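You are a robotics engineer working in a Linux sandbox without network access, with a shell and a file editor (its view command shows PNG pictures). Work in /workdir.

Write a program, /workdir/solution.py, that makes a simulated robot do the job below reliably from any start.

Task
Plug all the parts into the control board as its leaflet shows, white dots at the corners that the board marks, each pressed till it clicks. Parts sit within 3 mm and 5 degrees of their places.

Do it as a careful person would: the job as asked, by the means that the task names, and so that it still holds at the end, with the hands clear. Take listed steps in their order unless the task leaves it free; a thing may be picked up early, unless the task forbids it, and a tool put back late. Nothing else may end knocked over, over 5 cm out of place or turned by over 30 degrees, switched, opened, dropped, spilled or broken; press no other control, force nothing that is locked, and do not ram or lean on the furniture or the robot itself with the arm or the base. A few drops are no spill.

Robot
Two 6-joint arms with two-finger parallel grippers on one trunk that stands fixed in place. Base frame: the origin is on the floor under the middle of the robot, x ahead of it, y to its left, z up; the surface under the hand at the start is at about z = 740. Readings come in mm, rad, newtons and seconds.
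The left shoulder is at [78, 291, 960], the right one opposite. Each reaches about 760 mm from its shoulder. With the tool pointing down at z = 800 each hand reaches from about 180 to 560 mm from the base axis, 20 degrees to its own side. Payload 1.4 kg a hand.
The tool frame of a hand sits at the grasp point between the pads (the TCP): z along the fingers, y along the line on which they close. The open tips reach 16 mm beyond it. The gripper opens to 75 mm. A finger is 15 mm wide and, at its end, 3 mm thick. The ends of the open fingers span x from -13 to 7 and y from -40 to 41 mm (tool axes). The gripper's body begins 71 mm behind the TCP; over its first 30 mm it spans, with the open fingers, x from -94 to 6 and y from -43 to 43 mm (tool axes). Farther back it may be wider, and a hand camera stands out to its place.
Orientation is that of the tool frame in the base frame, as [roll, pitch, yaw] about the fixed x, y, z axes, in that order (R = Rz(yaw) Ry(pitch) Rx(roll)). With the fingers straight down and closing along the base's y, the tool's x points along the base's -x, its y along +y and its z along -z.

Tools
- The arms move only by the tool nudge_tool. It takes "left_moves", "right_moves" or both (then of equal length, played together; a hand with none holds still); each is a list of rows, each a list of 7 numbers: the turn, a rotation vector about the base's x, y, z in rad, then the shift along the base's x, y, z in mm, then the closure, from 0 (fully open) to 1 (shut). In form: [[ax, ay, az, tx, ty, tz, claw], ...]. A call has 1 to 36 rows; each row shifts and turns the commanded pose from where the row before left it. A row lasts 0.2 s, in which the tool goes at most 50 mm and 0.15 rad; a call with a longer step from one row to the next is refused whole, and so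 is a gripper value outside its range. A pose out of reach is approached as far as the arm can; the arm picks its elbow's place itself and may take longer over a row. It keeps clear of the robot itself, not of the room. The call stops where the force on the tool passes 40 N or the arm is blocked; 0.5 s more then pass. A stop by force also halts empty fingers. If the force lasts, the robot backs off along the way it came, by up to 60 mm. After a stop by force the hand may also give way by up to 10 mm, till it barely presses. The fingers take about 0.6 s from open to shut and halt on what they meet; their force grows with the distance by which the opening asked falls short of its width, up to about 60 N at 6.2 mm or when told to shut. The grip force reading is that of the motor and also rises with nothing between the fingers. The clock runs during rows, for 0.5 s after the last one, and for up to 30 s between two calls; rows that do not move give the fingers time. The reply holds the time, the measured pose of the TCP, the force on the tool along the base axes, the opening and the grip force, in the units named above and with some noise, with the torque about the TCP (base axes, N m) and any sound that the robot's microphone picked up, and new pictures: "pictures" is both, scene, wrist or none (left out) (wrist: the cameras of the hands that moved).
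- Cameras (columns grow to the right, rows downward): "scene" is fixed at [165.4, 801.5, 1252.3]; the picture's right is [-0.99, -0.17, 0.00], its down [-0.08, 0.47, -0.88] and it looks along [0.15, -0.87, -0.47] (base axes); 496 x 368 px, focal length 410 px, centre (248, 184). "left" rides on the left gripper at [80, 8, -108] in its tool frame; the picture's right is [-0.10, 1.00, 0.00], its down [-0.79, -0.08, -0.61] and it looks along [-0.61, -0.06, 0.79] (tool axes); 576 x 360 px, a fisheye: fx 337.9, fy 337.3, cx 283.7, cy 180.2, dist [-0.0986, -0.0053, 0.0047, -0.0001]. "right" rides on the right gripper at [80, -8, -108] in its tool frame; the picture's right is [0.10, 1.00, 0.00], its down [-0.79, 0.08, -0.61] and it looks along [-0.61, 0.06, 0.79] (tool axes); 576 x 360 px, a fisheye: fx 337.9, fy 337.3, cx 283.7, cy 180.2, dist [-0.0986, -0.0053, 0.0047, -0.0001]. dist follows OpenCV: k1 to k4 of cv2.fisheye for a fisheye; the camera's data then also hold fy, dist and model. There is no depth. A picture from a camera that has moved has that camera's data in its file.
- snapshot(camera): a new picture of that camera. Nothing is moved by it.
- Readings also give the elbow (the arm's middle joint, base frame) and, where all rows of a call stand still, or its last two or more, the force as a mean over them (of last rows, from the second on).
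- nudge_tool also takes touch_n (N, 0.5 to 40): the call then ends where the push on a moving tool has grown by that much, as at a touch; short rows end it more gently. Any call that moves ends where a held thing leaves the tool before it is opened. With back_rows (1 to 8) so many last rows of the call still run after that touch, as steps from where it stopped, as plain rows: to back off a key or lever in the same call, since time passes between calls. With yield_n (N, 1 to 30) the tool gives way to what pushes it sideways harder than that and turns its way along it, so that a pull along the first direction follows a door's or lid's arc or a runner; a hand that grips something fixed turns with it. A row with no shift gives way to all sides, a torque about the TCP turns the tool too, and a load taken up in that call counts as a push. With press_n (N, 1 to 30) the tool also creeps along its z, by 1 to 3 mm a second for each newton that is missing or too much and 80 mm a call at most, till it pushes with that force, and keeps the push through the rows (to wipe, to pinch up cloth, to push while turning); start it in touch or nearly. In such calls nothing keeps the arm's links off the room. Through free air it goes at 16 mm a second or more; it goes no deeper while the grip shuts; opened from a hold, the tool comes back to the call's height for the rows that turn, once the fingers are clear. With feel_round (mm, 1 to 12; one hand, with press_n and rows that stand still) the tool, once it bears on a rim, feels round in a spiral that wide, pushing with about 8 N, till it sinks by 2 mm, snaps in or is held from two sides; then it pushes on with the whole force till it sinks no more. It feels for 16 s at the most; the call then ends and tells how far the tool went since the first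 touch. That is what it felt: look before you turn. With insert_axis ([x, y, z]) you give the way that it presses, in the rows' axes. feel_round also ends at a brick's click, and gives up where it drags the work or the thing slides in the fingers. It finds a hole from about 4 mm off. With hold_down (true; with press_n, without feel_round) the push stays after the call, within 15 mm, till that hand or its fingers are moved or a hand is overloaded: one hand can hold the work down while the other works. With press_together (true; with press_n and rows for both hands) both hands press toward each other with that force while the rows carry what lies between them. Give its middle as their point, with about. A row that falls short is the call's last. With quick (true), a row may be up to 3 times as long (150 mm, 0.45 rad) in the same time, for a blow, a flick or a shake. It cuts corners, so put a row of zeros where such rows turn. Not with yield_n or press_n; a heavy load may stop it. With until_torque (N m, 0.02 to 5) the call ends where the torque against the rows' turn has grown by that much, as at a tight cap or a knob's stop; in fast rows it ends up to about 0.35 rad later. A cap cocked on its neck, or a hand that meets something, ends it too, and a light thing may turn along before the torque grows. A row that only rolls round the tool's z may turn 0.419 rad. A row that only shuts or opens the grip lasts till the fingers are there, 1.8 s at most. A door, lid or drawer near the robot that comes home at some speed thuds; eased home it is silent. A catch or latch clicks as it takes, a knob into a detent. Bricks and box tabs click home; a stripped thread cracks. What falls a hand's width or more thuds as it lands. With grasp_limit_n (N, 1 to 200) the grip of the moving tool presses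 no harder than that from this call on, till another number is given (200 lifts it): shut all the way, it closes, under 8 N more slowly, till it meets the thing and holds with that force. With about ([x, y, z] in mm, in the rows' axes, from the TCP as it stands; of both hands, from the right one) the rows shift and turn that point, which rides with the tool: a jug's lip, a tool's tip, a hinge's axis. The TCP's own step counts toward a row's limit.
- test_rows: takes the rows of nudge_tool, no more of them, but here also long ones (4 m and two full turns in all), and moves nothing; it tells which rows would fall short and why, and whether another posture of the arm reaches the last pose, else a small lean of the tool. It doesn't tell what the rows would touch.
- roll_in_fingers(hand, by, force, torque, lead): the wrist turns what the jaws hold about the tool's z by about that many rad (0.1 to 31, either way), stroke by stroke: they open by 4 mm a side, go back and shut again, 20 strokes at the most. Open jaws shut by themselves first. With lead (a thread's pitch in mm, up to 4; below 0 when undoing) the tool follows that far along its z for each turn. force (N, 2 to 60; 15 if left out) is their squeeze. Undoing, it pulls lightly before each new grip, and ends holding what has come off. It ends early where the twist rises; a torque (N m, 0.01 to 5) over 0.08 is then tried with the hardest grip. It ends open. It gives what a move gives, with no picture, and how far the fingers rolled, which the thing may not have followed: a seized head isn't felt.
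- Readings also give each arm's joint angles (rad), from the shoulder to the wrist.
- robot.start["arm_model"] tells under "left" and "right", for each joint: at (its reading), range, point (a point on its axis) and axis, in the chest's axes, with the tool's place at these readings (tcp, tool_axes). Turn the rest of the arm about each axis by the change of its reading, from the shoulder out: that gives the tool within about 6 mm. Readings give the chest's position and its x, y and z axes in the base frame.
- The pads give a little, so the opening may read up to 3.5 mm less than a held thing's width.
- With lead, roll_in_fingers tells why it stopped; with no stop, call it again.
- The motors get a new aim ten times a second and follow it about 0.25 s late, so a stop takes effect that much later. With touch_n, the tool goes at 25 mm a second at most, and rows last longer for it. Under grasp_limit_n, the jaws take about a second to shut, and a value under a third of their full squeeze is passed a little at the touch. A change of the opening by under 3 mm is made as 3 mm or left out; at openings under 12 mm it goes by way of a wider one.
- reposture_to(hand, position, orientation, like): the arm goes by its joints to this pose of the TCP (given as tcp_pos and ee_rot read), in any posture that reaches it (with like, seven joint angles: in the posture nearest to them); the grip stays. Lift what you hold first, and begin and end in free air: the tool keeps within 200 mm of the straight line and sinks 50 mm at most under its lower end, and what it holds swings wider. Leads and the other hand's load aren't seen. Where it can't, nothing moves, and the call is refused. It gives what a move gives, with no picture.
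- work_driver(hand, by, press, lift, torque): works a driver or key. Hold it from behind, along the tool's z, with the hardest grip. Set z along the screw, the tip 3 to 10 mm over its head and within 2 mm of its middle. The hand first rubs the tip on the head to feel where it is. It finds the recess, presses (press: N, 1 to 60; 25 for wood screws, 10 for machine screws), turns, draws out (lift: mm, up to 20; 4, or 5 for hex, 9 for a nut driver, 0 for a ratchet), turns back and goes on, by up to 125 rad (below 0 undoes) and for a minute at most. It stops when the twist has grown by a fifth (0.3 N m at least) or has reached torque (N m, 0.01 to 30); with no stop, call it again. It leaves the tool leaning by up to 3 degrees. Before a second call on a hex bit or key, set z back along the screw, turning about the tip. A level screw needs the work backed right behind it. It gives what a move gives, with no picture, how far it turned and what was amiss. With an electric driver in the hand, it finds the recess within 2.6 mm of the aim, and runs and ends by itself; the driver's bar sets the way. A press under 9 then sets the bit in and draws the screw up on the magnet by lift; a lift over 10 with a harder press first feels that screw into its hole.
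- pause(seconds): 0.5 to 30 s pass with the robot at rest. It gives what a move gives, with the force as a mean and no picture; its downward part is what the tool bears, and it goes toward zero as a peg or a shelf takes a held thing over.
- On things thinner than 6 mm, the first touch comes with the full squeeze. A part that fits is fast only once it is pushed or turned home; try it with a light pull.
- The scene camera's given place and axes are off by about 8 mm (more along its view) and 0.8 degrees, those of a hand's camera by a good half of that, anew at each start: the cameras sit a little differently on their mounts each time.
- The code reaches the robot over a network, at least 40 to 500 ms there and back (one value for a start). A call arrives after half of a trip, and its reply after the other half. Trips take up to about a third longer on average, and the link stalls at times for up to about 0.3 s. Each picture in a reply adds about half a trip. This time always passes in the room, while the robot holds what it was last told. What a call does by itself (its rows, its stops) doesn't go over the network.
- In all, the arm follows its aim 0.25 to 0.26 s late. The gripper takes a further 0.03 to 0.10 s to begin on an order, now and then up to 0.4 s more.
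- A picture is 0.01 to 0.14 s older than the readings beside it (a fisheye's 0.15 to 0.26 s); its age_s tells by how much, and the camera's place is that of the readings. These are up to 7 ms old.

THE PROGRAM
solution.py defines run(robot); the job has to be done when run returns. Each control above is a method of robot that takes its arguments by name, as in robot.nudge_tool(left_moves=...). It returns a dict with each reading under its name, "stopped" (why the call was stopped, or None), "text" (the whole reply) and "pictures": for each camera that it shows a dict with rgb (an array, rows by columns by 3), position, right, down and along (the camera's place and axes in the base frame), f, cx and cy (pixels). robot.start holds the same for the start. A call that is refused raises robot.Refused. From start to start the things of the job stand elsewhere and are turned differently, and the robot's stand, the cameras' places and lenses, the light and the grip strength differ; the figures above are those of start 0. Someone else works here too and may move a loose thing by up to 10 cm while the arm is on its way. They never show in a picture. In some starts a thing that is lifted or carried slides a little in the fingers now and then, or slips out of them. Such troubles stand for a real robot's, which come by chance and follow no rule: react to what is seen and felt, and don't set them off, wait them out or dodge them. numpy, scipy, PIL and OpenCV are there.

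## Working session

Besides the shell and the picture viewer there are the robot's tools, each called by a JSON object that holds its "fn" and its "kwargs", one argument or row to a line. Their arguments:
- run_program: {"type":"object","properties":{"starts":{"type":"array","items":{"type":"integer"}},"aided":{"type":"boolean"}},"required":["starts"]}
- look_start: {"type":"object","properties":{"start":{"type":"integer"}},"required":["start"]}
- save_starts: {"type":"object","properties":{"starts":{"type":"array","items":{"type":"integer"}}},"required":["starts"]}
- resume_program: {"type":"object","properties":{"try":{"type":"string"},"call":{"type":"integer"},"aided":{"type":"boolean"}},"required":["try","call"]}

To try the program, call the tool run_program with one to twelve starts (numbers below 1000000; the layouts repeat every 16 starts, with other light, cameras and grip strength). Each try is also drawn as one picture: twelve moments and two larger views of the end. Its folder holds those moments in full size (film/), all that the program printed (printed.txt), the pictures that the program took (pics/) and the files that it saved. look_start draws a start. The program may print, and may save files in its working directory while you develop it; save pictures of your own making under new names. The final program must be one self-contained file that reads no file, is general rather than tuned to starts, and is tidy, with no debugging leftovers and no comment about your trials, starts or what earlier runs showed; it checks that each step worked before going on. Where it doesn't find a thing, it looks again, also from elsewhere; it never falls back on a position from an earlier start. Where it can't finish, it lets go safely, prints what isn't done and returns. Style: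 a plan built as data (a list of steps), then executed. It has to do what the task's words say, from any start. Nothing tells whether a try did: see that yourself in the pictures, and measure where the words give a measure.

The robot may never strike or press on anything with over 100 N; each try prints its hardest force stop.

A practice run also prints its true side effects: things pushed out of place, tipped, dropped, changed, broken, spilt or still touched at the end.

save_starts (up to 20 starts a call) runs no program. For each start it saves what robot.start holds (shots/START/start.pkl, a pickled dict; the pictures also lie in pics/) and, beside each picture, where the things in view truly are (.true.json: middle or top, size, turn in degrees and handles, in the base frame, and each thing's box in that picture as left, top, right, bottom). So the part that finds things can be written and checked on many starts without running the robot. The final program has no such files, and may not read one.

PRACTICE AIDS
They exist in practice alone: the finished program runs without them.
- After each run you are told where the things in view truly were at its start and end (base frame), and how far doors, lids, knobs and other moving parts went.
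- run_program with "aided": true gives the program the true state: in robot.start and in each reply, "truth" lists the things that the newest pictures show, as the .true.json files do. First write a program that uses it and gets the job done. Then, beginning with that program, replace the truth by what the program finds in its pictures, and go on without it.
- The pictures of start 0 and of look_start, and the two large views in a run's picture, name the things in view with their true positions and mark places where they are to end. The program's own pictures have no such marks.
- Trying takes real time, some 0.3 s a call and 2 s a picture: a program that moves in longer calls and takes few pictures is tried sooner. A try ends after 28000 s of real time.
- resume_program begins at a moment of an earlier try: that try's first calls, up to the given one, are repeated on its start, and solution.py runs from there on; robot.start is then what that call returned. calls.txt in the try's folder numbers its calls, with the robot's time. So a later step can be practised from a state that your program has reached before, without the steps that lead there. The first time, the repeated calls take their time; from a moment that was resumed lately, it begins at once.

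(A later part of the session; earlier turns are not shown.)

```bash
cd /workdir; cat src/e_compare.py; sed -n 1,400p src/e_find.py
```

```text
# ---------------------------------------------------------------- comparing a picture with a drawing

def blur(image, sigma):
    if sigma < 4:
        return cv2.GaussianBlur(image, (0, 0), sigma)
    size = image.shape[1::-1]
    small = cv2.resize(image, (size[0] // 4 + 1, size[1] // 4 + 1), interpolation=cv2.INTER_AREA)
    return cv2.resize(cv2.GaussianBlur(small, (0, 0), sigma / 4), size)


class Shot:
    """A picture of a hand camera, with the pixels that the robot does not hide."""

    softness = 0.9

    def __init__(self, lens, rgb, clear):
        self.lens, self.image = lens, rgb.astype(np.float32)
        self.clear = clear.astype(np.float32)
        self.whole = (0, 0, *lens.size)

    def patch(self, window, scale):
        left, top, right, bottom = window
        return [cv2.resize(np.float32(layer[top:bottom, left:right]), None, fx=scale, fy=scale,
                           interpolation=cv2.INTER_AREA if scale < 1 else cv2.INTER_LINEAR)
                for layer in (self.image, self.clear)]


def lit(materials, upward):
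    """The colours of faces whose normals point upward by so much; the mat tints those in shade."""
    light = np.interp(upward, (-1, 0, 1), (0.22, 0.35, 1.0))[..., None]
    return (COLOURS[materials] * light + (1 - light) * (-2, 0, 7)).astype(np.float32)


def nominal_colours(drawing):
    return lit(drawing.material, drawing.upward)


def paint(shot, drawing, window, scale, smooth, reach):
    """Colours a drawing like the picture: one colour for like faces, and slowly changing light.

    Gives the smoothed picture, the coloured drawing and the trust in each pixel. What lies behind all
    that is drawn counts as one more face in a small window, and is left out of a whole picture.
    """
    image, clear = shot.patch(window, scale)
    image = blur(image, smooth)
    sigma = np.hypot(smooth, shot.softness * scale)
    clear = cv2.erode(clear * (drawing.face > 0) if window == shot.whole else clear, np.ones((2 * int(sigma) + 3,) * 2))
    colours = nominal_colours(drawing)
    kinds = (drawing.body * len(MATERIALS) + drawing.material) * 3 + np.arange(len(colours)) % 3
    kinds = np.unique(kinds, return_inverse=True)[1]
    groups, trust = kinds[drawing.face].ravel(), clear
    for step in range(3):
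        model, weight = blur(colours[drawing.face], sigma), cv2.merge([trust + 1e-4] * 3)
        model *= blur(image * weight, reach) / blur(model * weight, reach)
        error = blur(cv2.transform((image - model) ** 2, np.ones((1, 3))), 1.5)
        trust = clear / (1 + error / (1500 if step < 2 else 500))
        if step < 2:
            seen, drawn = (np.stack([np.bincount(groups, layer.ravel(), kinds.max() + 1)
                                     for layer in cv2.split(blur(source * weight, sigma))], 1)
                           for source in (image, model))
            colours *= np.clip((seen + 400) / (drawn + 400), 0.5, 2)[kinds].astype(np.float32)
    return image, model, trust


def pull(shot, camera, bodies, movers, pivot, window, scale, smooth=0.8, reach=8):
    """For each moving body, normal equations for the twist about the pivot that brings it onto the picture.

    Also gives how well their edges agree with it, from 0 to 1.
    """
    drawing = draw(shot.lens, camera, bodies, window, scale)
    image, model, trust = paint(shot, drawing, window, scale, smooth, reach)
    kernel = np.ones((2 * int(1.5 * np.hypot(smooth, shot.softness * scale) + 0.5) + 1,) * 2)
    groups = [drawing.body == mover for mover in movers] + [~np.isin(drawing.body, movers)]
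    *depths, others = (cv2.erode(np.where(group[drawing.face], drawing.depth, np.float32(1e4)), kernel) for group in groups)
    depth = functools.reduce(np.minimum, depths)
    along_u, along_v = (cv2.Sobel(model, -1, a, 1 - a, scale=1 / 8) for a in (1, 0))
    strength = cv2.transform(along_u ** 2 + along_v ** 2, np.ones((1, 3)))
    rows, columns = np.nonzero((strength > 6) & (trust > 0.01) & (depth < 2000) & (others > depth - 8))
    if len(rows) < 30:
        return np.zeros((len(movers), 6, 6)), np.zeros((len(movers), 6)), 0.0
    rays, slopes = (g[rows + int(window[1] * scale), columns + int(window[0] * scale)] for g in shot.lens.grid(scale))
    depth, owner = depth[rows, columns, None], np.argmin([layer[rows, columns] for layer in depths], 0)
    slopes = slopes @ camera[:3, :3].T / depth[..., None]
    arms = carry(camera, rays * depth) - pivot
    flow = np.concatenate([np.cross(arms[:, None], slopes), slopes], -1)
    gradient = np.stack([along_u[rows, columns], along_v[rows, columns]], -1)
    effects = (-gradient @ flow).reshape(-1, 6)
    weighted = np.array([effects.T * np.repeat(trust[rows, columns] * (owner == k), 3) for k in range(len(movers))])
    weighted /= 3000 * max(scale, 1) ** 2
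    seen = np.stack([cv2.Sobel(image, -1, a, 1 - a, scale=1 / 8)[rows, columns] for a in (1, 0)], -1)
    norms = [np.sqrt((g ** 2).sum((1, 2)) + 4) for g in (gradient, seen)]
    agreement = np.average((gradient * seen).sum((1, 2)) / norms[0] / norms[1], weights=np.minimum(norms[0], 20))
    return weighted @ effects, weighted @ (image - model)[rows, columns].ravel(), agreement


def doubt(degrees, mm):
    """The spread of a twist."""
    return np.diag(np.r_[np.broadcast_to(degrees, 3) * DEG, np.broadcast_to(mm, 3)] ** 2)


Fix = namedtuple("Fix", "agreement camera board information")
SLIDE = [2, 3, 4]


def slid(frame, step):
    """The frame turned about its upright axis and shifted along the table."""
    return moved(frame, np.eye(6)[:, SLIDE] @ step)


def locate_camera(shot, guess, bodies, spread, scales):
    """Moves guesses of the poses of the camera and the board till the first two bodies, bench and board, fit.

    spread is that of the camera's guess in degrees and mm. The information is about both poses.
    """
    camera, board = guess, bodies[1][1]
    prior, sliding = np.zeros((9, 9)), np.zeros((9, 9))
    prior[:6, :6], sliding[6:, 6:] = np.linalg.inv(doubt(*spread)), np.diag([0.2 * DEG, 0.5, 0.5] ** np.full(3, -2.0))
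    for scale in scales:
        normals, pulls, agreement = pull(shot, camera, [bodies[0], (BOARD, board), *bodies[2:]], [0, 1],
                                         camera[:3, 3], shot.whole, scale)
        links = np.array([np.c_[-np.eye(6), np.eye(6)[:, SLIDE] * k] for k in (0, 1)])
        links[1, 3:, 6] = np.cross((0, 0, 1), camera[:3, 3] - board[:3, 3])
        information = np.einsum("kia,kij,kjb->ab", links, normals, links) + sliding
        away = np.r_[twist_between(guess, camera), twist_between(bodies[1][1], board)[SLIDE]]
        step = np.linalg.solve(information + prior, np.einsum("kia,ki->a", links, pulls) - (prior + sliding) @ away)
        camera, board = moved(camera, step[:6] * (1.5 if scale < 1 else 1.15)), slid(board, step[6:])
    return Fix(agreement, camera, board, information)


def tones(image):
    """Greenness, blueness and darkness: what tells the board, the mat and the holders apart."""
    red, green, blue = cv2.split(np.log(image + 15))
    return cv2.merge([2 * (green - red), 2 * (blue - green), np.clip(4.3 - np.maximum(green, blue), 0, 0.5) * 2])


def search_camera(shot, guess, bodies, reach):
    """Locates a camera whose guess may be off by some degrees, and by reach mm along the table."""
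    cell = 5
    floor = np.stack([*np.mgrid[-260:240:cell, -400:400:cell], np.full((100, 160), 10)], -1)

    def from_above(image, camera):
        pixels = shot.lens.project(carry(inverse(camera), floor)).astype(np.float32)
        return cv2.remap(image, pixels, None, cv2.INTER_LINEAR)

    above = shift(z=700) @ spin("x", 180) @ spin("z", 90)
    drawing = draw(shot.lens, above, bodies, shot.whole, 1)
    plan = blur(from_above(tones(nominal_colours(drawing)[drawing.face]), above), 1)
    margin = int(reach / cell)
    plan = cv2.copyMakeBorder(plan - blur(plan, 12), *[margin] * 4, cv2.BORDER_CONSTANT)
    seen, guesses = cv2.merge([tones(blur(shot.image, 2)), shot.clear]), []
    for roll, pitch, yaw in itertools.product((-4, 0, 4), repeat=3):
        camera = moved(guess, np.r_[roll, pitch, yaw, 0, 0, 0] * DEG)
        view = from_above(seen, camera)
        weight = view[..., 3:] * (np.linalg.norm(floor - camera[:3, 3], axis=-1) < 2.5 * camera[2, 3])[..., None]
        weight, view = np.repeat(weight, 3, 2), view[..., :3]
        view = (view - blur(view * weight, 12) / (blur(weight, 12) + 1e-3)) * weight
        scores = cv2.matchTemplate(plan, view, cv2.TM_CCORR)
        scores /= np.sqrt(cv2.matchTemplate(plan ** 2, weight, cv2.TM_CCORR).clip(0) * (view ** 2).sum()) + 10
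        _, score, _, (column, row) = cv2.minMaxLoc(scores)
        guesses.append((score, shift((row - margin) * cell, (column - margin) * cell) @ camera))
    guesses.sort(key=lambda entry: -entry[0])
    rough = [locate_camera(shot, camera, bodies, (6, 30), (0.25,) * 5 + (0.5,) * 3) for _, camera in guesses[:4]]
    return locate_camera(shot, max(rough, key=lambda fix: fix.agreement).camera, bodies, (3, 10), (0.5, 0.5, 0.5, 1, 1, 1))


# ---------------------------------------------------------------- finding parts

def sphere(count):
    index = np.arange(count) + 0.5
    z, angle = 1 - 2 * index / count, index * np.pi * (3 - 5 ** 0.5)
    return np.stack([np.sqrt(1 - z * z) * np.cos(angle), np.sqrt(1 - z * z) * np.sin(angle), z], 1)


DIRECTIONS = sphere(240).astype(np.float32)
SLOPES = np.array([0, 0.55, 1.0])
RESTS = {"upright": np.eye(4), "back": spin("y", -90), "front": spin("y", 90), "left": spin("x", -90),
         "right": spin("x", 90), "head": spin("y", 180)}


def surface(shape, spacing):
    """Spots on all faces of a shape: rows of place, normal, area and material."""
    spots = []
    for low, high, form, material in zip(shape.low, shape.high, shape.forms, shape.materials):
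        half, counts = (high - low) / 2, np.maximum(((high - low) / spacing).round(), 1).astype(int)
        for axis, sign in itertools.product(range(3), (-1, 1)):
            ticks = [[sign] if k == axis else (np.arange(n) + 0.5) * 2 / n - 1 for k, n in enumerate(counts)]
            units = np.array(list(itertools.product(*ticks)))
            area = 4 * half.prod() / half[axis] / len(units)
            for unit in units if area > 1.5 else ():
                normal, radius = sign * np.eye(3)[axis], np.hypot(*unit[:2])
                if form and axis < 2:
                    unit = np.r_[unit[:2] / radius, unit[2]]
                    normal = unit * (1, 1, 0)
                if not form or axis < 2 or radius < 1:
                    spots.append([*(low + half * (1 + unit)), *normal, area / (radius ** 2 if form and axis < 2 else 1),
                                  material])
    return np.array(spots, np.float32)


class Kind:
    """One kind of part: its shape, spots on its surface, and from which directions each can be seen."""

    def __init__(self, name):
        self.name, self.shape = name, Shape(PART_SOLIDS[name])
        self.turns = range(0, 360, 15) if name == "knob" else (0, 180) if name == "relay" or "fuse" in name else (0,)
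        self.low, self.high = self.shape.low.min(0), self.shape.high.max(0)
        self.middle = (self.low + self.high) / 2
        spots = surface(self.shape, 2.6)
        eyes, rays = (spots[:, None, :3] + 100 * DIRECTIONS).T, -DIRECTIONS.T[..., None]
        first = np.min([(enter_cylinder if form else enter_box)(eyes, rays, low, high)[0]
                        for low, high, form in zip(self.shape.low, self.shape.high, self.shape.forms)], 0)
        facing = DIRECTIONS @ spots[:, 3:6].T > 0
        open_to = (first > 99.95) & facing
        used = open_to.sum(0) > 15
        self.open_to = (open_to | ~facing & (open_to.sum(0) > 90))[:, used]
        self.points, self.normals, self.areas = spots[used, :3], spots[used, 3:6], spots[used, 6]
        self.materials, self.spot_material = np.unique(spots[used, 7].astype(int), return_inverse=True)
        corners = np.r_[self.shape.lattice[[not form for form in self.shape.forms]].reshape(-1, 3), self.points]
        self.corners = corners[ConvexHull(corners).vertices]
        self.rests = np.array([self.resting(spin("z", yaw) @ rest, 0, 0, 0) for face, rest in RESTS.items()
                               if len(self.turns) == 1 or face not in ("front", "right") for yaw in range(0, 360, 20)
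                               if face not in ("upright", "head") or yaw < 360 / len(self.turns)])

    def centre(self, frame):
        return frame[..., :3, :3] @ self.middle + frame[..., :3, 3]

    def resting(self, attitude, x, y, ground):
        """The pose with that attitude whose middle is over (x, y) and which touches the ground."""
        lowest = carry(attitude, self.corners)[:, 2].min()
        return shift(*(x, y) - carry(attitude, self.middle)[:2], ground - lowest) @ attitude


def ground_height(x, y):
    on_mat = (MAT[0][0] < x) & (x < MAT[0][1]) & (MAT[1][0] < y) & (y < MAT[1][1])
    return np.where((np.abs(x) < 70) & (np.abs(y) < 110), BOARD_TOP, np.where(on_mat, 0, TABLE))


def tone(colours):
    return np.log(np.maximum(colours, 0) + np.float32(14))


def oddness(difference, hue=0.2, darker=0.35, lighter=0.35):
    """From 0 to 1, how unlike two tones are, if light and shade may differ by about so much."""
    red, green, blue = np.moveaxis(difference, -1, 0)
    light = (red + green + blue) / 3
    cost = (red * red + green * green + blue * blue - 3 * light * light) / hue ** 2
    cost += (light / np.where(light < 0, np.float32(darker), np.float32(lighter))) ** 2
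    return cost / (cost + 3)


class View:
    """A picture from a known pose, with what in it differs from the bodies known to be there."""

    def __init__(self, shot, camera, bodies):
        self.shot, self.camera = shot, camera
        drawing = draw(shot.lens, camera, bodies, shot.whole, 1)
        image, model, trust = paint(shot, drawing, shot.whole, 1, 0.5, 24)
        plain = np.select([drawing.material == MATERIALS.index(name) for name in ("mat", "pcb", "table")],
                          [1, 0.2, 0.02]).astype(np.float32)[drawing.face] * (trust > 0.5)
        seen, drawn = (layer * plain[..., None] for layer in (image, nominal_colours(drawing)[drawing.face]))
        gain = np.divide(*(blur(layer, 24) + 0.02 * layer.mean((0, 1)) + 1e-4 for layer in (seen, drawn)))
        seen = tone(image / gain)
        on_mat = blur(np.float32(drawing.material == MATERIALS.index("mat"))[drawing.face], 1.5)
        odd = oddness(seen - tone(model / gain), 0.15 - 0.09 * on_mat, 0.35, 0.25 - 0.15 * on_mat)
        small = cv2.resize((image / gain).clip(0, 255).astype(np.uint8), None, fx=0.25, fy=0.25)
        clutter = oddness(seen - tone(cv2.resize(cv2.medianBlur(small, 21), shot.lens.size).astype(np.float32)), 0.15)
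        odd = np.select([drawing.face == 0, (drawing.material == MATERIALS.index("table"))[drawing.face]],
                        [np.maximum(clutter, 0.35), np.minimum(odd, clutter + 0.15)], odd)
        depth = cv2.dilate(drawing.depth, np.ones((3, 3)))
< truncated lines 272-297 >
..., SLOPES, indexing="ij"))).reshape(-1, 3)
    return np.stack([(odd - oddness(seen - colour)) * clear for colour in colours])


class Patch:
    """The evidence for a part round a place, as a camera turned to it would see it."""

    HALF = 45

    def __init__(self, kind, view, place):
        self.kind, self.eye = kind, view.camera[:3, 3]
        self.distance = np.linalg.norm(place - self.eye)
        along = (place - self.eye) / self.distance
        right = np.cross(view.camera[:3, 1], along)
        right /= np.linalg.norm(right)
        axes = np.stack([right, np.cross(along, right), along], 1)
        self.inward = inverse(pose(axes, self.eye))
        ticks = np.arange(-self.HALF, self.HALF + 1)
        seen, odd, clear, depth = view.sample(place + np.stack(np.meshgrid(ticks, ticks), -1) @ axes[:, :2].T)
        layers = np.array([cv2.resize(layer, None, fx=2, fy=2)
                           for layer in (*evidence(kind, seen, odd, clear), clear, depth)])
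        self.evidence, self.clear, self.depth = layers[:-2].ravel(), layers[-2].ravel(), layers[-1].ravel()

    def rate(self, frames):
        """For a stack of poses: the evidence over the part's outline, and the area in view, in square mm."""
        kind, width = self.kind, 4 * self.HALF + 2
        views = (self.inward @ frames).astype(np.float32)
        x, y, z = np.moveaxis(views[:, :3, :3] @ kind.points.T + views[:, :3, 3:], 1, 0)
        zoom = np.float32(2 * self.distance) / z
        column, row = (np.clip(k * zoom + width // 2, 0, width - 1).astype(np.int32) for k in (x, y))
        cells = row * width + column
        toward = np.einsum("nij,ni->nj", frames[:, :3, :3], self.eye - kind.centre(frames))
        toward = (toward / np.linalg.norm(toward, axis=1, keepdims=True)).astype(np.float32)
        areas = np.maximum(toward @ kind.normals.T, 0) * kind.areas * kind.open_to[(toward @ DIRECTIONS.T).argmax(1)]
        areas *= (z < self.depth[cells] + 2) * zoom * zoom / 4
        upward = frames[:, 2, :3].astype(np.float32) @ kind.normals.T
        layer = kind.spot_material * len(SLOPES) + (upward > 0.28) + (upward > 0.78)
        return (self.evidence[layer * width * width + cells] * areas).sum(1), (self.clear[cells] * areas).sum(1)


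Match = namedtuple("Match", "score quality frame")


class Matcher:
    """Rates poses of one kind of part near one place, by the views that show the place best."""

    def __init__(self, kind, views, place, count=3):
        self.kind = kind
        worths = np.array([view.worth(place) for view in views])
        best = [k for k in np.argsort(-worths)[:count] if worths[k] > 0.15 * worths.max() > 0.005]
        self.views, self.best = [views[k] for k in best], worths.max()
        self.patches = [Patch(kind, view, place) for view in self.views]
        self.weights = np.sqrt(worths[best]) / np.sqrt(worths[best]).sum()
        self.random = np.random.default_rng(0)

    def rate(self, frames):
        rates = sum(weight * np.array(patch.rate(frames)) for weight, patch in zip(self.weights, self.patches))
        return rates[0], rates[0] / (rates[1] + 20)

    def improve(self, frame, spread, rounds=5, count=70):
        """Closes in on the best pose within about so many degrees round and mm along each axis."""
        spread = np.array(spread) * np.repeat([DEG, 1], 3)
        for _ in range(rounds):
            twists = self.random.normal(size=(count, 6)) * spread
            centred = frame @ shift(*self.kind.middle)
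            frames = np.tile(centred, (count, 1, 1))
            frames[:, :3, :3] = Rotation.from_rotvec(twists[:, :3]).as_matrix() @ centred[:3, :3]
            frames[:, :3, 3] += twists[:, 3:]
            elite = twists[np.argsort(-self.rate(frames @ shift(*-self.kind.middle))[0])[:count // 7]]
            frame = moved(centred, elite.mean(0)) @ shift(*-self.kind.middle)
            spread = 0.5 * spread + 0.55 * elite.std(0)
        return Match(*np.ravel(self.rate(frame[None])), frame)

    def slide(self, frame, ways):
        """The best pose that a part reaches by a mix of the twists, each taken up to once in either sense."""
        for spread in (1, 0.4):
            twists = self.random.uniform(-spread, spread, (300, len(ways))) @ ways
            frames = np.array([moved(frame @ shift(*self.kind.middle), twist) for twist in twists]) @ shift(*-self.kind.middle)
            frame = frames[self.rate(frames)[0].argmax()]
        return frame

    def glance(self, x, y):
        """The best score near (x, y) of the part resting on any of its faces, and the poses that come close."""
        grounds = [shift(x, y, ground_height(x, y))]
        ring = np.array([(1, 0), (-1, 0), (0, 1), (0, -1)])
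        heights = ground_height(*((x, y) + 17 * ring).T)
        if np.ptp(heights) > 0:
            fall = heights @ ring / np.linalg.norm(heights @ ring)
            grounds.append(shift(x, y, heights.min() + 4) @ pose(turn(np.r_[fall[1], -fall[0], 0] * 22 * DEG))
                           @ shift(*4 * fall))
        frames = np.concatenate([ground @ self.kind.rests for ground in grounds])
        tries = np.array([shift(*step) @ frames for step in ((0, 0), (5, 0), (-5, 0), (0, 5), (0, -5))])
        scores = np.array([self.rate(row)[0] for row in tries])
        return scores.max(), [tries[scores[:, k].argmax(), k] for k in np.argsort(-scores.max(0))[:10]]

    def explore(self, starts):
        kind = self.kind
        rough = distinct(kind, [self.improve(frame, (1, 1, 7, 2.5, 2.5, 0.5), 2, 35) for frame in starts])
        return distinct(kind, [self.improve(match.frame, (7, 7, 4, 1.5, 1.5, 1.5)) for match in rough[:3]])

    def decide(self, matches, bodies, known=None):
        """The pose whose drawing fits best, among the matches and the other ways up of the best one.

        Where the views hardly tell them apart, one like the known pose wins.
        """
        kind = self.kind
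        centred = matches[0].frame @ shift(*kind.middle)
        rivals = [self.improve(centred @ pose(way) @ shift(*-kind.middle), (6, 6, 4, 1.5, 1.5, 1.5), 3, 42)
                  for way in Rotation.create_group("O").as_matrix()]
        rivals = distinct(kind, matches + rivals)
        frames = [match.frame for k, match in enumerate(rivals[:14])
                  if k < 2 or match.score > 0.6 * rivals[0].score and (k < 5 or usual(match.frame))]
        frames += [] if known is None else [known]
        for keep, rounds in ((3, 2), (1, 4)):
            frames = [refine(kind, frame, self.views, bodies, doubt(8, 3), rounds) for frame in frames]
            flaws = blemishes(kind, frames, self.views, bodies) - [
                12 * usual(frame) + 15 * (known is not None and mismatch(kind, frame, known)[1] < 30) for frame in frames]
            frames = [frames[k] for k in np.argsort(flaws)[:keep] if flaws[k] < flaws.min() + 70]
        return Match(*np.ravel(self.rate(frames[0][None])), frames[0])


def usual(frame):
    """Loose parts mostly stand or lie on their backs."""
    return max(frame[2, 0], frame[2, 2]) > 0.75


def distinct(kind, matches):
    matches = sorted(matches, key=lambda match: -match.score)
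    return [match for k, match in enumerate(matches)
            if all(mismatch(kind, match.frame, better.frame)[1] > 25 for better in matches[:k])]


def skewed(kind, frame, degrees, axis=(0, 0, 1)):
    """A part's pose turned about an axis through its middle."""
    return moved(frame @ shift(*kind.middle), np.r_[np.multiply(axis, degrees * DEG), 0, 0, 0]) @ shift(*-kind.middle)


def mismatch(kind, a, b):
    """Distance and angle between two poses of a part, not counting turns that leave it looking the same."""
    between, angles = b[:3, :3].T @ a[:3, :3], np.array(kind.turns) * DEG
    trace = ((between[0, 0] + between[1, 1]) * np.cos(angles) + (between[0, 1] - between[1, 0]) * np.sin(angles)).max()
    return np.linalg.norm(kind.centre(a) - kind.centre(b)), np.arccos(min((trace + between[2, 2] - 1) / 2, 1)) / DEG


def likely_places(views):
    """The places on the bench where something of a part's size stands out."""
    x, y = np.mgrid[-216:204:4, -324:332:4]
    floor = np.stack([x, y, ground_height(x, y) + 9], -1)
    heat, total = 0, 0.05
    for view in views:
        _, odd, clear, depth = view.sample(floor)
        distance = np.linalg.norm(floor - view.camera[:3, 3], axis=-1)
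        weight = clear * (depth > distance - 30) * np.where(depth < 2000, 1, 0.3) * (200 / distance) ** 3
        heat, total = heat + odd * weight, total + weight
    heat = blur(np.float32(heat / total), 1.7)
    heat -= cv2.morphologyEx(heat, cv2.MORPH_OPEN, np.ones((13, 13)))
    clutter = (x > 190) | (x < -208) | (y < -312) | (y > np.where(x < 105, 316, 326)) | (x > 172) & (np.abs(y) < 180)
    heat[clutter] = 0
    peaks = (heat == cv2.dilate(heat, np.ones((7, 7)))) & (heat > 0.13)
    places = floor[peaks].astype(float)
    for place, peak in list(zip(places, heat[peaks])) * 3:
        weight = (heat - peak / 2).clip(0, peak / 4) * (np.hypot(x - place[0], y - place[1]) < 19)
        place[:] = np.tensordot(weight, floor) / weight.sum()
    return places


def find_parts(kinds, views, bodies, taken):
    """A match for each of the kinds, which may repeat, or None where nothing fits away from the taken places."""
    different = list(dict.fromkeys(kinds))
    places = [place for place in likely_places(views) if max(view.worth(place) for view in views) > 0.05
              and all(np.linalg.norm((place - other)[:2]) > 14 for other in taken)]
    glances = [[Matcher(kind, views, place, 2).glance(*place[:2]) for place in places] for kind in different]
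    scores = np.array([[glance[0] * 1.15 + 70 for glance in row] + [0] * len(kinds) for row in glances])
    rows, found = [different.index(kind) for kind in kinds], {}
    while True:
        pairs = list(zip(rows, linear_sum_assignment(scores[rows], maximize=True)[1]))
        chosen = [pair for pair in pairs if scores[pair] > 0]
        fresh = [pair for pair in chosen if pair not in found]
        for row, column in fresh:
            found[row, column] = Matcher(different[row], views, places[column]).explore(glances[row][column][1])
            scores[row, column] = found[row, column][0].score - 20
        centres = {pair: different[pair[0]].centre(found[pair][0].frame) for pair in chosen}
        doubles = [a for a, b in itertools.combinations(sorted(chosen, key=scores.item), 2)
                   if np.linalg.norm(centres[a] - centres[b]) < 13]
        if doubles and not fresh:
            scores[doubles[0]] = -1
        elif not fresh:
            return [Matcher(kind, views, centres[pair]).decide(found[pair], bodies) if pair in chosen else None
                    for kind, pair in zip(kinds, pairs)]


def window_round(view, points):
    pixels, size = view.pixels(points), view.shot.lens.size
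    low = np.clip(pixels.min(0).astype(int) - 9, 0, size - 20)
    return *low, *np.clip(pixels.max(0).astype(int) + 10, low + 20, size)


def refine(kind, frame, views, bodies, spread, rounds=5):
    """Moves a part's pose till its edges fit the views. spread is the pose's, about the part's middle."""
    guess = centred = frame @ shift(*kind.middle)
    prior = np.linalg.inv(spread)
    for _ in range(rounds):
        information, gradient = prior, prior @ twist_between(centred, guess)
        for view in views:
            window = window_round(view, carry(frame, kind.corners))
            scale = 2 if max(np.subtract(window[2:], window[:2])) < 90 else 1
            more = pull(view.shot, view.camera, bodies + [(kind.shape, frame)], [len(bodies)], centred[:3, 3],
                        window, scale, 0.6 * scale, 12 * scale)
            information, gradient = information + more[0][0], gradient + more[1][0]
        centred = moved(centred, 1.3 * np.linalg.solve(information, gradient))
        frame = centred @ shift(*-kind.middle)
    return frame


def agreement(kind, frame, view, bodies):
    """How well the edges in a view bear out a part's pose, from 0 to 1."""
    return pull(view.shot, view.camera, bodies + [(kind.shape, frame)], [len(bodies)], frame[:3, 3],
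                window_round(view, carry(frame, kind.corners)), 2, 1.2, 24)[2]


def missing_dot(drawing, body, image, clear):
    """From 0 to 1, how plainly the picture lacks the white dot that the drawing shows on a body."""
    dot = ((drawing.body == body) & (drawing.material == MATERIALS.index("white")))[drawing.face] & (clear > 0.99)
    if dot.sum() < 40:
        return 0.0
    near, between, far = (cv2.dilate(np.uint8(dot), np.ones((size, size))) > 0 for size in (3, 7, 11))
    shown, seen = (np.percentile(white[near], 80) - np.median(white[far & ~between])
                   for white in tone(np.min([blur(nominal_colours(drawing)[drawing.face], 2), image], -1)))
    return np.interp(shown, (0.15, 0.35), (0, 1)) * np.interp(seen, (0.03, 0.15), (1, 0))


def blemishes(kind, frames, views, bodies):
    """For rival poses of a part, the area in square mm that the views leave unexplained; a missing dot adds to it."""
    points = np.concatenate([carry(frame, kind.corners) for frame in frames])
    areas = np.zeros(len(frames))
    for view in views:
        window = window_round(view, points)
        zoom = np.linalg.norm(points.mean(0) - view.camera[:3, 3]) / view.shot.lens.focus[0] / 2
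        for k, frame in enumerate(frames):
            drawing = draw(view.shot.lens, view.camera, bodies + [(kind.shape, frame)], window, 2)
            image, model, _ = paint(view.shot, drawing, window, 2, 1.0, 40)
            odd, clear = oddness(tone(image) - tone(model), 0.2, 0.16, 0.16), view.shot.patch(window, 2)[1]
            areas[k] += ((odd * clear).sum() * zoom ** 2 + 50 * missing_dot(drawing, len(bodies), image, clear)) / len(views)
    return areas


def settled(kind, frame, camera, before):
    """One view leaves a part's distance open: moves it along the line of sight to the height it likely has."""
    centre = kind.centre(frame)
    if mismatch(kind, frame, before)[1] < 25 and laid_flat(kind, before) is None:
        drop = centre[2] - kind.centre(before)[2]
    else:
        drop = carry(frame, kind.corners)[:, 2].min() - ground_height(*centre[:2])
    sight = centre - camera[:3, 3]
    return shift(*-sight / sight[2] * drop) @ frame if abs(drop) < 7 else frame


def laid_flat(kind, frame, leeway=1):
    """The pose near this one in which the part rests on a face on level ground, or None if there is none."""
    rest = max(RESTS.values(), key=lambda rest: rest[2, :3] @ frame[2, :3])
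    turned = frame[:3, :3] @ rest[:3, :3].T
    x, y, _ = kind.centre(frame)
    flat = kind.resting(spin("z", np.arctan2(turned[1, 0] - turned[0, 1], turned[0, 0] + turned[1, 1]) / DEG) @ rest,
                        x, y, ground_height(x, y))
    distance, angle = mismatch(kind, flat, frame)
    return flat if distance < 3 * leeway and angle < 12 * leeway else None
```

```bash
cd /workdir; cat harness.py full_solution.py ed.py ev.py; cat t42.py t44.py; cat src/f_kin.py
```

```text
"""dev harness: logs calls, traces, checkpoints"""
import sys; sys.path.insert(0,'/workdir')
import os,pickle,time,copyreg,io
import built
from built import *
cv2.setNumThreads(1)
def fmt(x):
    if isinstance(x,(float,np.floating)): return f'{x:.2f}'
    if isinstance(x,(np.ndarray,tuple,list)): return '['+' '.join(fmt(v) for v in x)+']'
    return str(x)
class Log:
    def __init__(s,robot,n=0): s.robot=robot; s.start=robot.start; s.Refused=robot.Refused; s.n=n; s.t=0; s.last=robot.start; s.f=open('trace.txt','w'); s.c=open('replies.txt','w'); s.p=open('calls.pkl','wb'); pickle.dump(('start',{},{a:b for a,b in robot.start.items() if a not in('pictures','text')}),s.p)
    def __getattr__(s,name):
        def f(**k):
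            r=getattr(s.robot,name)(**k); s.n+=1; s.t=r.get('time_s',s.t); s.last=r
            s.c.write(f"#{s.n} {name} { {a:(len(b) if 'moves' in a else b) for a,b in k.items()} }\n{r['text']}\n"); s.c.flush()
            pickle.dump((name,k,{a:b for a,b in r.items() if a not in('pictures','text')}),s.p); s.p.flush()
            if r.get('stopped'): trace('STOPPED',r['stopped'])
            return r
        return f
R=None
def trace(*a): R.f.write(f'{R.n} {R.t:.0f}s c{time.process_time():.0f} '+' '.join(map(fmt,a))+'\n'); R.f.flush()
def keep(tag,hand,W,extra=None):
    if tag=='look' and not KEEP_LOOK: return
    p=hand.reply['pictures'].get(hand.side)
    if not p: return
    d=dict(extra=extra,cal=hand.calibration.bench_place(),tag=tag,n=R.n,side=hand.side,p=dict(p,rgb=cv2.imencode('.png',p['rgb'])[1]),tool=hand.tool(),mount=hand.mount,gap=hand.gap,place=W.place,truth=hand.reply.get('truth'),joints=hand.joints,
        board=W.board,parts=[(q.kind.name,q.frame if q.seat is None else W.board@q.seat,q.grip,q.seat is not None) for q in W.parts])
    os.makedirs('keep',exist_ok=True); pickle.dump(d,open(f'keep/{R.n:04d}_{tag}.pkl','wb'))
KEEP_LOOK=False
built.trace=trace; built.keep=keep
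class P(pickle.Pickler):
    def persistent_id(s,o):
        if isinstance(o,Log): return 'robot'
        if o is R.Refused: return 'refused'
        if isinstance(o,Kind): return 'k'+o.name
        if isinstance(o,Terrain): return 'terrain'
        if isinstance(o,np.ndarray) and o.size>40000: return 'big'
KINDS={}
class U(pickle.Unpickler):
    def persistent_load(s,i):
        if i=='robot': return R
        if i[0]=='k':
            if i not in KINDS: KINDS[i]=Kind(i[1:])
            return KINDS[i]
def checkpoint(W,extra=None):
    os.makedirs('ck',exist_ok=True); P(open(f'ck/{R.n}.pkl','wb')).dump((W,extra)); trace('CHECKPOINT')
built.checkpoint=checkpoint
def begin(robot,n=0):
    global R; R=Log(robot,n); return R
def restore(robot,run,n):
    begin(robot,n); W,extra=U(open(f'/workdir/runs/{run}/ck/{n}.pkl','rb')).load()
    for h in W.hands: h.lens.grids={}
    W.refusal=robot.Refused; W.map_terrain(); return W,extra
TW=np.repeat([DEG,1],3)
import traceback,resource
def go():
    try: built.run(R)
    except Exception: trace('CRASH',traceback.format_exc()); print('crash')
    print('cpu',int(time.process_time()),'MB',resource.getrusage(0).ru_maxrss//1024)
def whole(robot): begin(robot); go()
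def resume(robot,run,n,count=99):
    W,left=restore(robot,run,n); built.Workshop.__init__=lambda *a:None; built.resumed=lambda *a:(W,PLAN[-left:][:count]); go()
import sys; sys.path.insert(0,"/workdir")
from harness import *
def run(robot): whole(robot)
def sub(f,*pairs):
    s=open(f).read()
    for a,b in zip(pairs[::2],pairs[1::2]):
        assert s.count(a)==1,(f,a,s.count(a)); s=s.replace(a,b)
    open(f,'w').write(s)
def cut(f,a,b,new):
    s=open(f).read(); i=s.index(a); j=s.index(b,i) if b else len(s); open(f,'w').write(s[:i]+new+s[j:])
from data import *
from show import loadkeep
from types import SimpleNamespace as NS
def shot_of(d,held=None):
    h=Hand.__new__(Hand); h.lens=d['lens']; h.mount=d['mount']; h.gap=d['gap']; h.side=d['side']; h.reply={'pictures':{d['side']:d['p']}}; h.load=None
    return h.shots()[0]
def cases(run,tag):
    for l in open(f'runs/{run}/trace.txt'):
        w=l.split()
        if w[3]=='inspect': name=' '.join(w[4:6]) if w[5] in('terminal','fuse') else w[4]
        if w[3]==tag:
            d=loadkeep(run,f'{w[0]}_{tag}')
            c=[i for i,p in enumerate(d['parts']) if p[0]==name and p[1] is not None and not p[3]]
            held=[i for i in c if d['parts'][i][2] is not None]
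            i=held[0] if held else min(c,key=lambda i:np.linalg.norm(d['lens'].project(carry(inverse(d['cam']),d['parts'][i][1][:3,3]))-(284,90 if tag=='inspect' else 180)))
            bodies=[(BENCH,np.eye(4)),(BOARD,d.get('board',np.eye(4)))]+[(SH[k],f) for j,(k,f,g,_) in enumerate(d['parts']) if f is not None and j!=i]
            yield int(w[0]),KINDS[name],d['tool']@d['parts'][i][2] if held else d['parts'][i][1],bodies,d
from t39 import *
def lin(sc,p1,p2,p3):
    return lambda o:int(np.argmax(o['edges']-o['flaws']/sc-np.array([0,p1,p2,p3])))
def rate2(name,g,sure=.3):
    def act(o):
        k=g(o); return k,(o['edges'][k]<=sure or o['move'][k][0]>2.5 or o['move'][k][1]>7)
    r=[act(o) for o in real]; f=[(act(o),o) for o in fake]
    bad=[o for (k,re),o in f if not re and not(o['err'][k][0]<2.5 and o['err'][k][1]<7)]
    harm=[o for (k,re),o in f if not re and (np.hypot(*o['tw'][k][3:5])>2 or o['err'][k][1]>7)]
    print(name,'real repick',sum(x[1] for x in r),'small',sum(x[0]>0 and not x[1] for x in r),'| fake repick',np.mean([a[1] for a,o in f]).round(2),'bad',round(len(bad)/len(f),2),'harmful',round(len(harm)/len(f),2))
rate2('old',old)
for sc in(100,200,400):
    for p1,p2 in((.08,.25),(.08,.35),(.1,.45),(.15,.35)): rate2(f'{sc} {p1} {p2}',lin(sc,p1*(.5+100/sc),p2*(.5+100/sc),(p2+.05)*(.5+100/sc)))
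for s in(.3,.4,.45,.5): rate2(f'sure {s}',lin(200,.1,.35,.4),s)
g=lin(200,.1,.35,.4)
for o in real:
    if g(o)>0: print(o['run'],o['n'],o['kind'],g(o),o['edges'].round(2),o['flaws'].round(),o['move'][g(o)].round(1))
"""agreement of the board alone in the pictures before an insertion"""
from ev import *
import glob
out=[]
for r in sorted(glob.glob('runs/034_*'))+['runs/032_start58','runs/032_start59']:
    run=r[5:]
    for n,kind,frame,bodies,d in cases(run,'grip'):
        if np.abs(frame[:2,3]/(70,110)).max()>1: continue
        h=Hand.__new__(Hand); h.lens=d['lens']; h.mount=d['mount']; h.gap=d['gap']; h.side=d['side']; h.reply={'pictures':{d['side']:d['p']}}; h.load=NS(kind=kind,grip=inverse(d['tool'])@frame)
        s=h.shots()[1]; seated=[2+j for j,p in enumerate([p for p in d['parts'] if p[1] is not None and p[2] is None]) if p[3]]
        row=[]
        for off in((0,0,0),(0,3,3),(0,12,8),(8*DEG,25,-15)):
            m=slid(np.eye(4),np.array(off)); b=[(sh,m@f if j==1 or j in seated else f) for j,(sh,f) in enumerate(bodies)]
            row.append(pull(s,d['cam'],b,[1]+seated,np.zeros(3),s.whole,1)[2])
        out.append((run,n,*row))
bad=[o for o in out if o[0]=='034_start73' and o[1]>320]; A=np.array([o[2:] for o in out if o not in bad])
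print(len(A)); print(np.percentile(A,[0,2,10,50,90,98,100],axis=0).round(2)); print([round(o[2],2) for o in bad])


# ---------------------------------------------------------------- the arm's joints

JOINT_LOW = np.array([-2.58, -1.53, 0.35, -1.53, -1.53, -2.05])
JOINT_HIGH = np.array([2.58, 2.05, 3.05, 1.53, 1.53, 2.05])
JOINT_AXES = np.array([(0, 0, 1), (0, 1, 0), (0, 1, 0), (0, 1, 0), (-1, 0, 0), (0, 0, 1)], float)
JOINT_TURNS = np.pad(np.cross(np.eye(3), JOINT_AXES[:, None]), ((0, 0), (0, 1), (0, 1)))
JOINT_STEPS = np.array([(0, 0, 0), (20, 0, 0), (0, 0, 264), (-60, 0, 245), (0, 0, 74), (0, 0, 0)], float)
STRETCHED = 0.7  # An arm whose elbow is straighter than this may sway for a while after a long move.
STIFFNESS = np.array([80, 80, 80, 10, 10, 10.0])
WRIST_TO_TOOL = np.array([44, 0, 166.3])
SHOULDER = {"left": np.array([60, 300, 960.0]), "right": np.array([60, -300, 960.0])}
SIDE = {"left": 1, "right": -1}


def attitude(yaw, pitch):
    """Fingers down, leaned outward by the pitch and turned by the yaw."""
    return spin("z", yaw) @ spin("y", 180 - pitch)


def joints_for(side, tools):
    """Joint angles for tool poses in the base frame (one or a stack), elbow up; out of range where out of reach."""
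    axes = tools[..., :3, :3]
    x, y, z = np.moveaxis(tools[..., :3, 3] - axes @ WRIST_TO_TOOL - SHOULDER[side], -1, 0)
    swing = np.arctan2(y, x)
    cos, sin = np.cos(swing)[..., None], np.sin(swing)[..., None]
    outward = cos * axes[..., 0, :] + sin * axes[..., 1, :]
    across = cos * axes[..., 1, :] - sin * axes[..., 0, :]
    pitch = np.arctan2(outward[..., 2], axes[..., 2, 2]) % (2 * np.pi)
    reach, height = np.hypot(x, y) - 20 - 74 * np.sin(pitch), z - 74 * np.cos(pitch)
    upper, fore = 264, np.hypot(60, 245)
    bend = (reach ** 2 + height ** 2 - upper ** 2 - fore ** 2) / (2 * upper * fore)
    bend = np.arccos(bend.clip(-1, 1))
    shoulder = np.arctan2(reach, height) - np.arctan2(fore * np.sin(bend), upper + fore * np.cos(bend))
    elbow = bend + np.arctan2(60, 245)
    return np.stack([swing, shoulder, elbow, pitch - shoulder - elbow, np.arcsin(across[..., 2].clip(-1, 1)),
                     np.arctan2(across[..., 0], across[..., 1])], -1)


def slack(joints):
    """How far the tightest joint is from its end, in rad."""
    return np.minimum(joints - JOINT_LOW, JOINT_HIGH - joints).min(-1)


def chain(side, joints):
    """The frames of the six links and of the tool, for one set of joint angles or a stack."""
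    frames, frame = [], pose(None, SHOULDER[side])
    for step, turning, angle in zip(JOINT_STEPS, JOINT_TURNS, np.transpose(joints)[..., None, None]):
        frame = frame @ (pose(None, step) + np.sin(angle) * turning + (1 - np.cos(angle)) * (turning @ turning))
        frames.append(frame)
    return frames + [frame @ pose(None, WRIST_TO_TOOL)]


def jacobian(side, joints, point):
    """How the tool turns and how a point of its frame moves with each joint, a column to each."""
    *links, tool = chain(side, joints)
    place = (tool[..., :3, :3] @ point[..., None])[..., 0] + tool[..., :3, 3]
    axes = np.array([link[..., :3, :3] @ axis for link, axis in zip(links, JOINT_AXES)])
    return np.moveaxis(np.concatenate([axes, np.cross(axes, place - np.array(links)[..., :3, 3])], -1), 0, -1)


def deflection(side, joints, point, force):
    """How far the command must lead the soft joints for a point of the tool frame to press down with the force."""
    return -force * jacobian(side, joints, point)[..., 5, :] / 1000 / STIFFNESS
```

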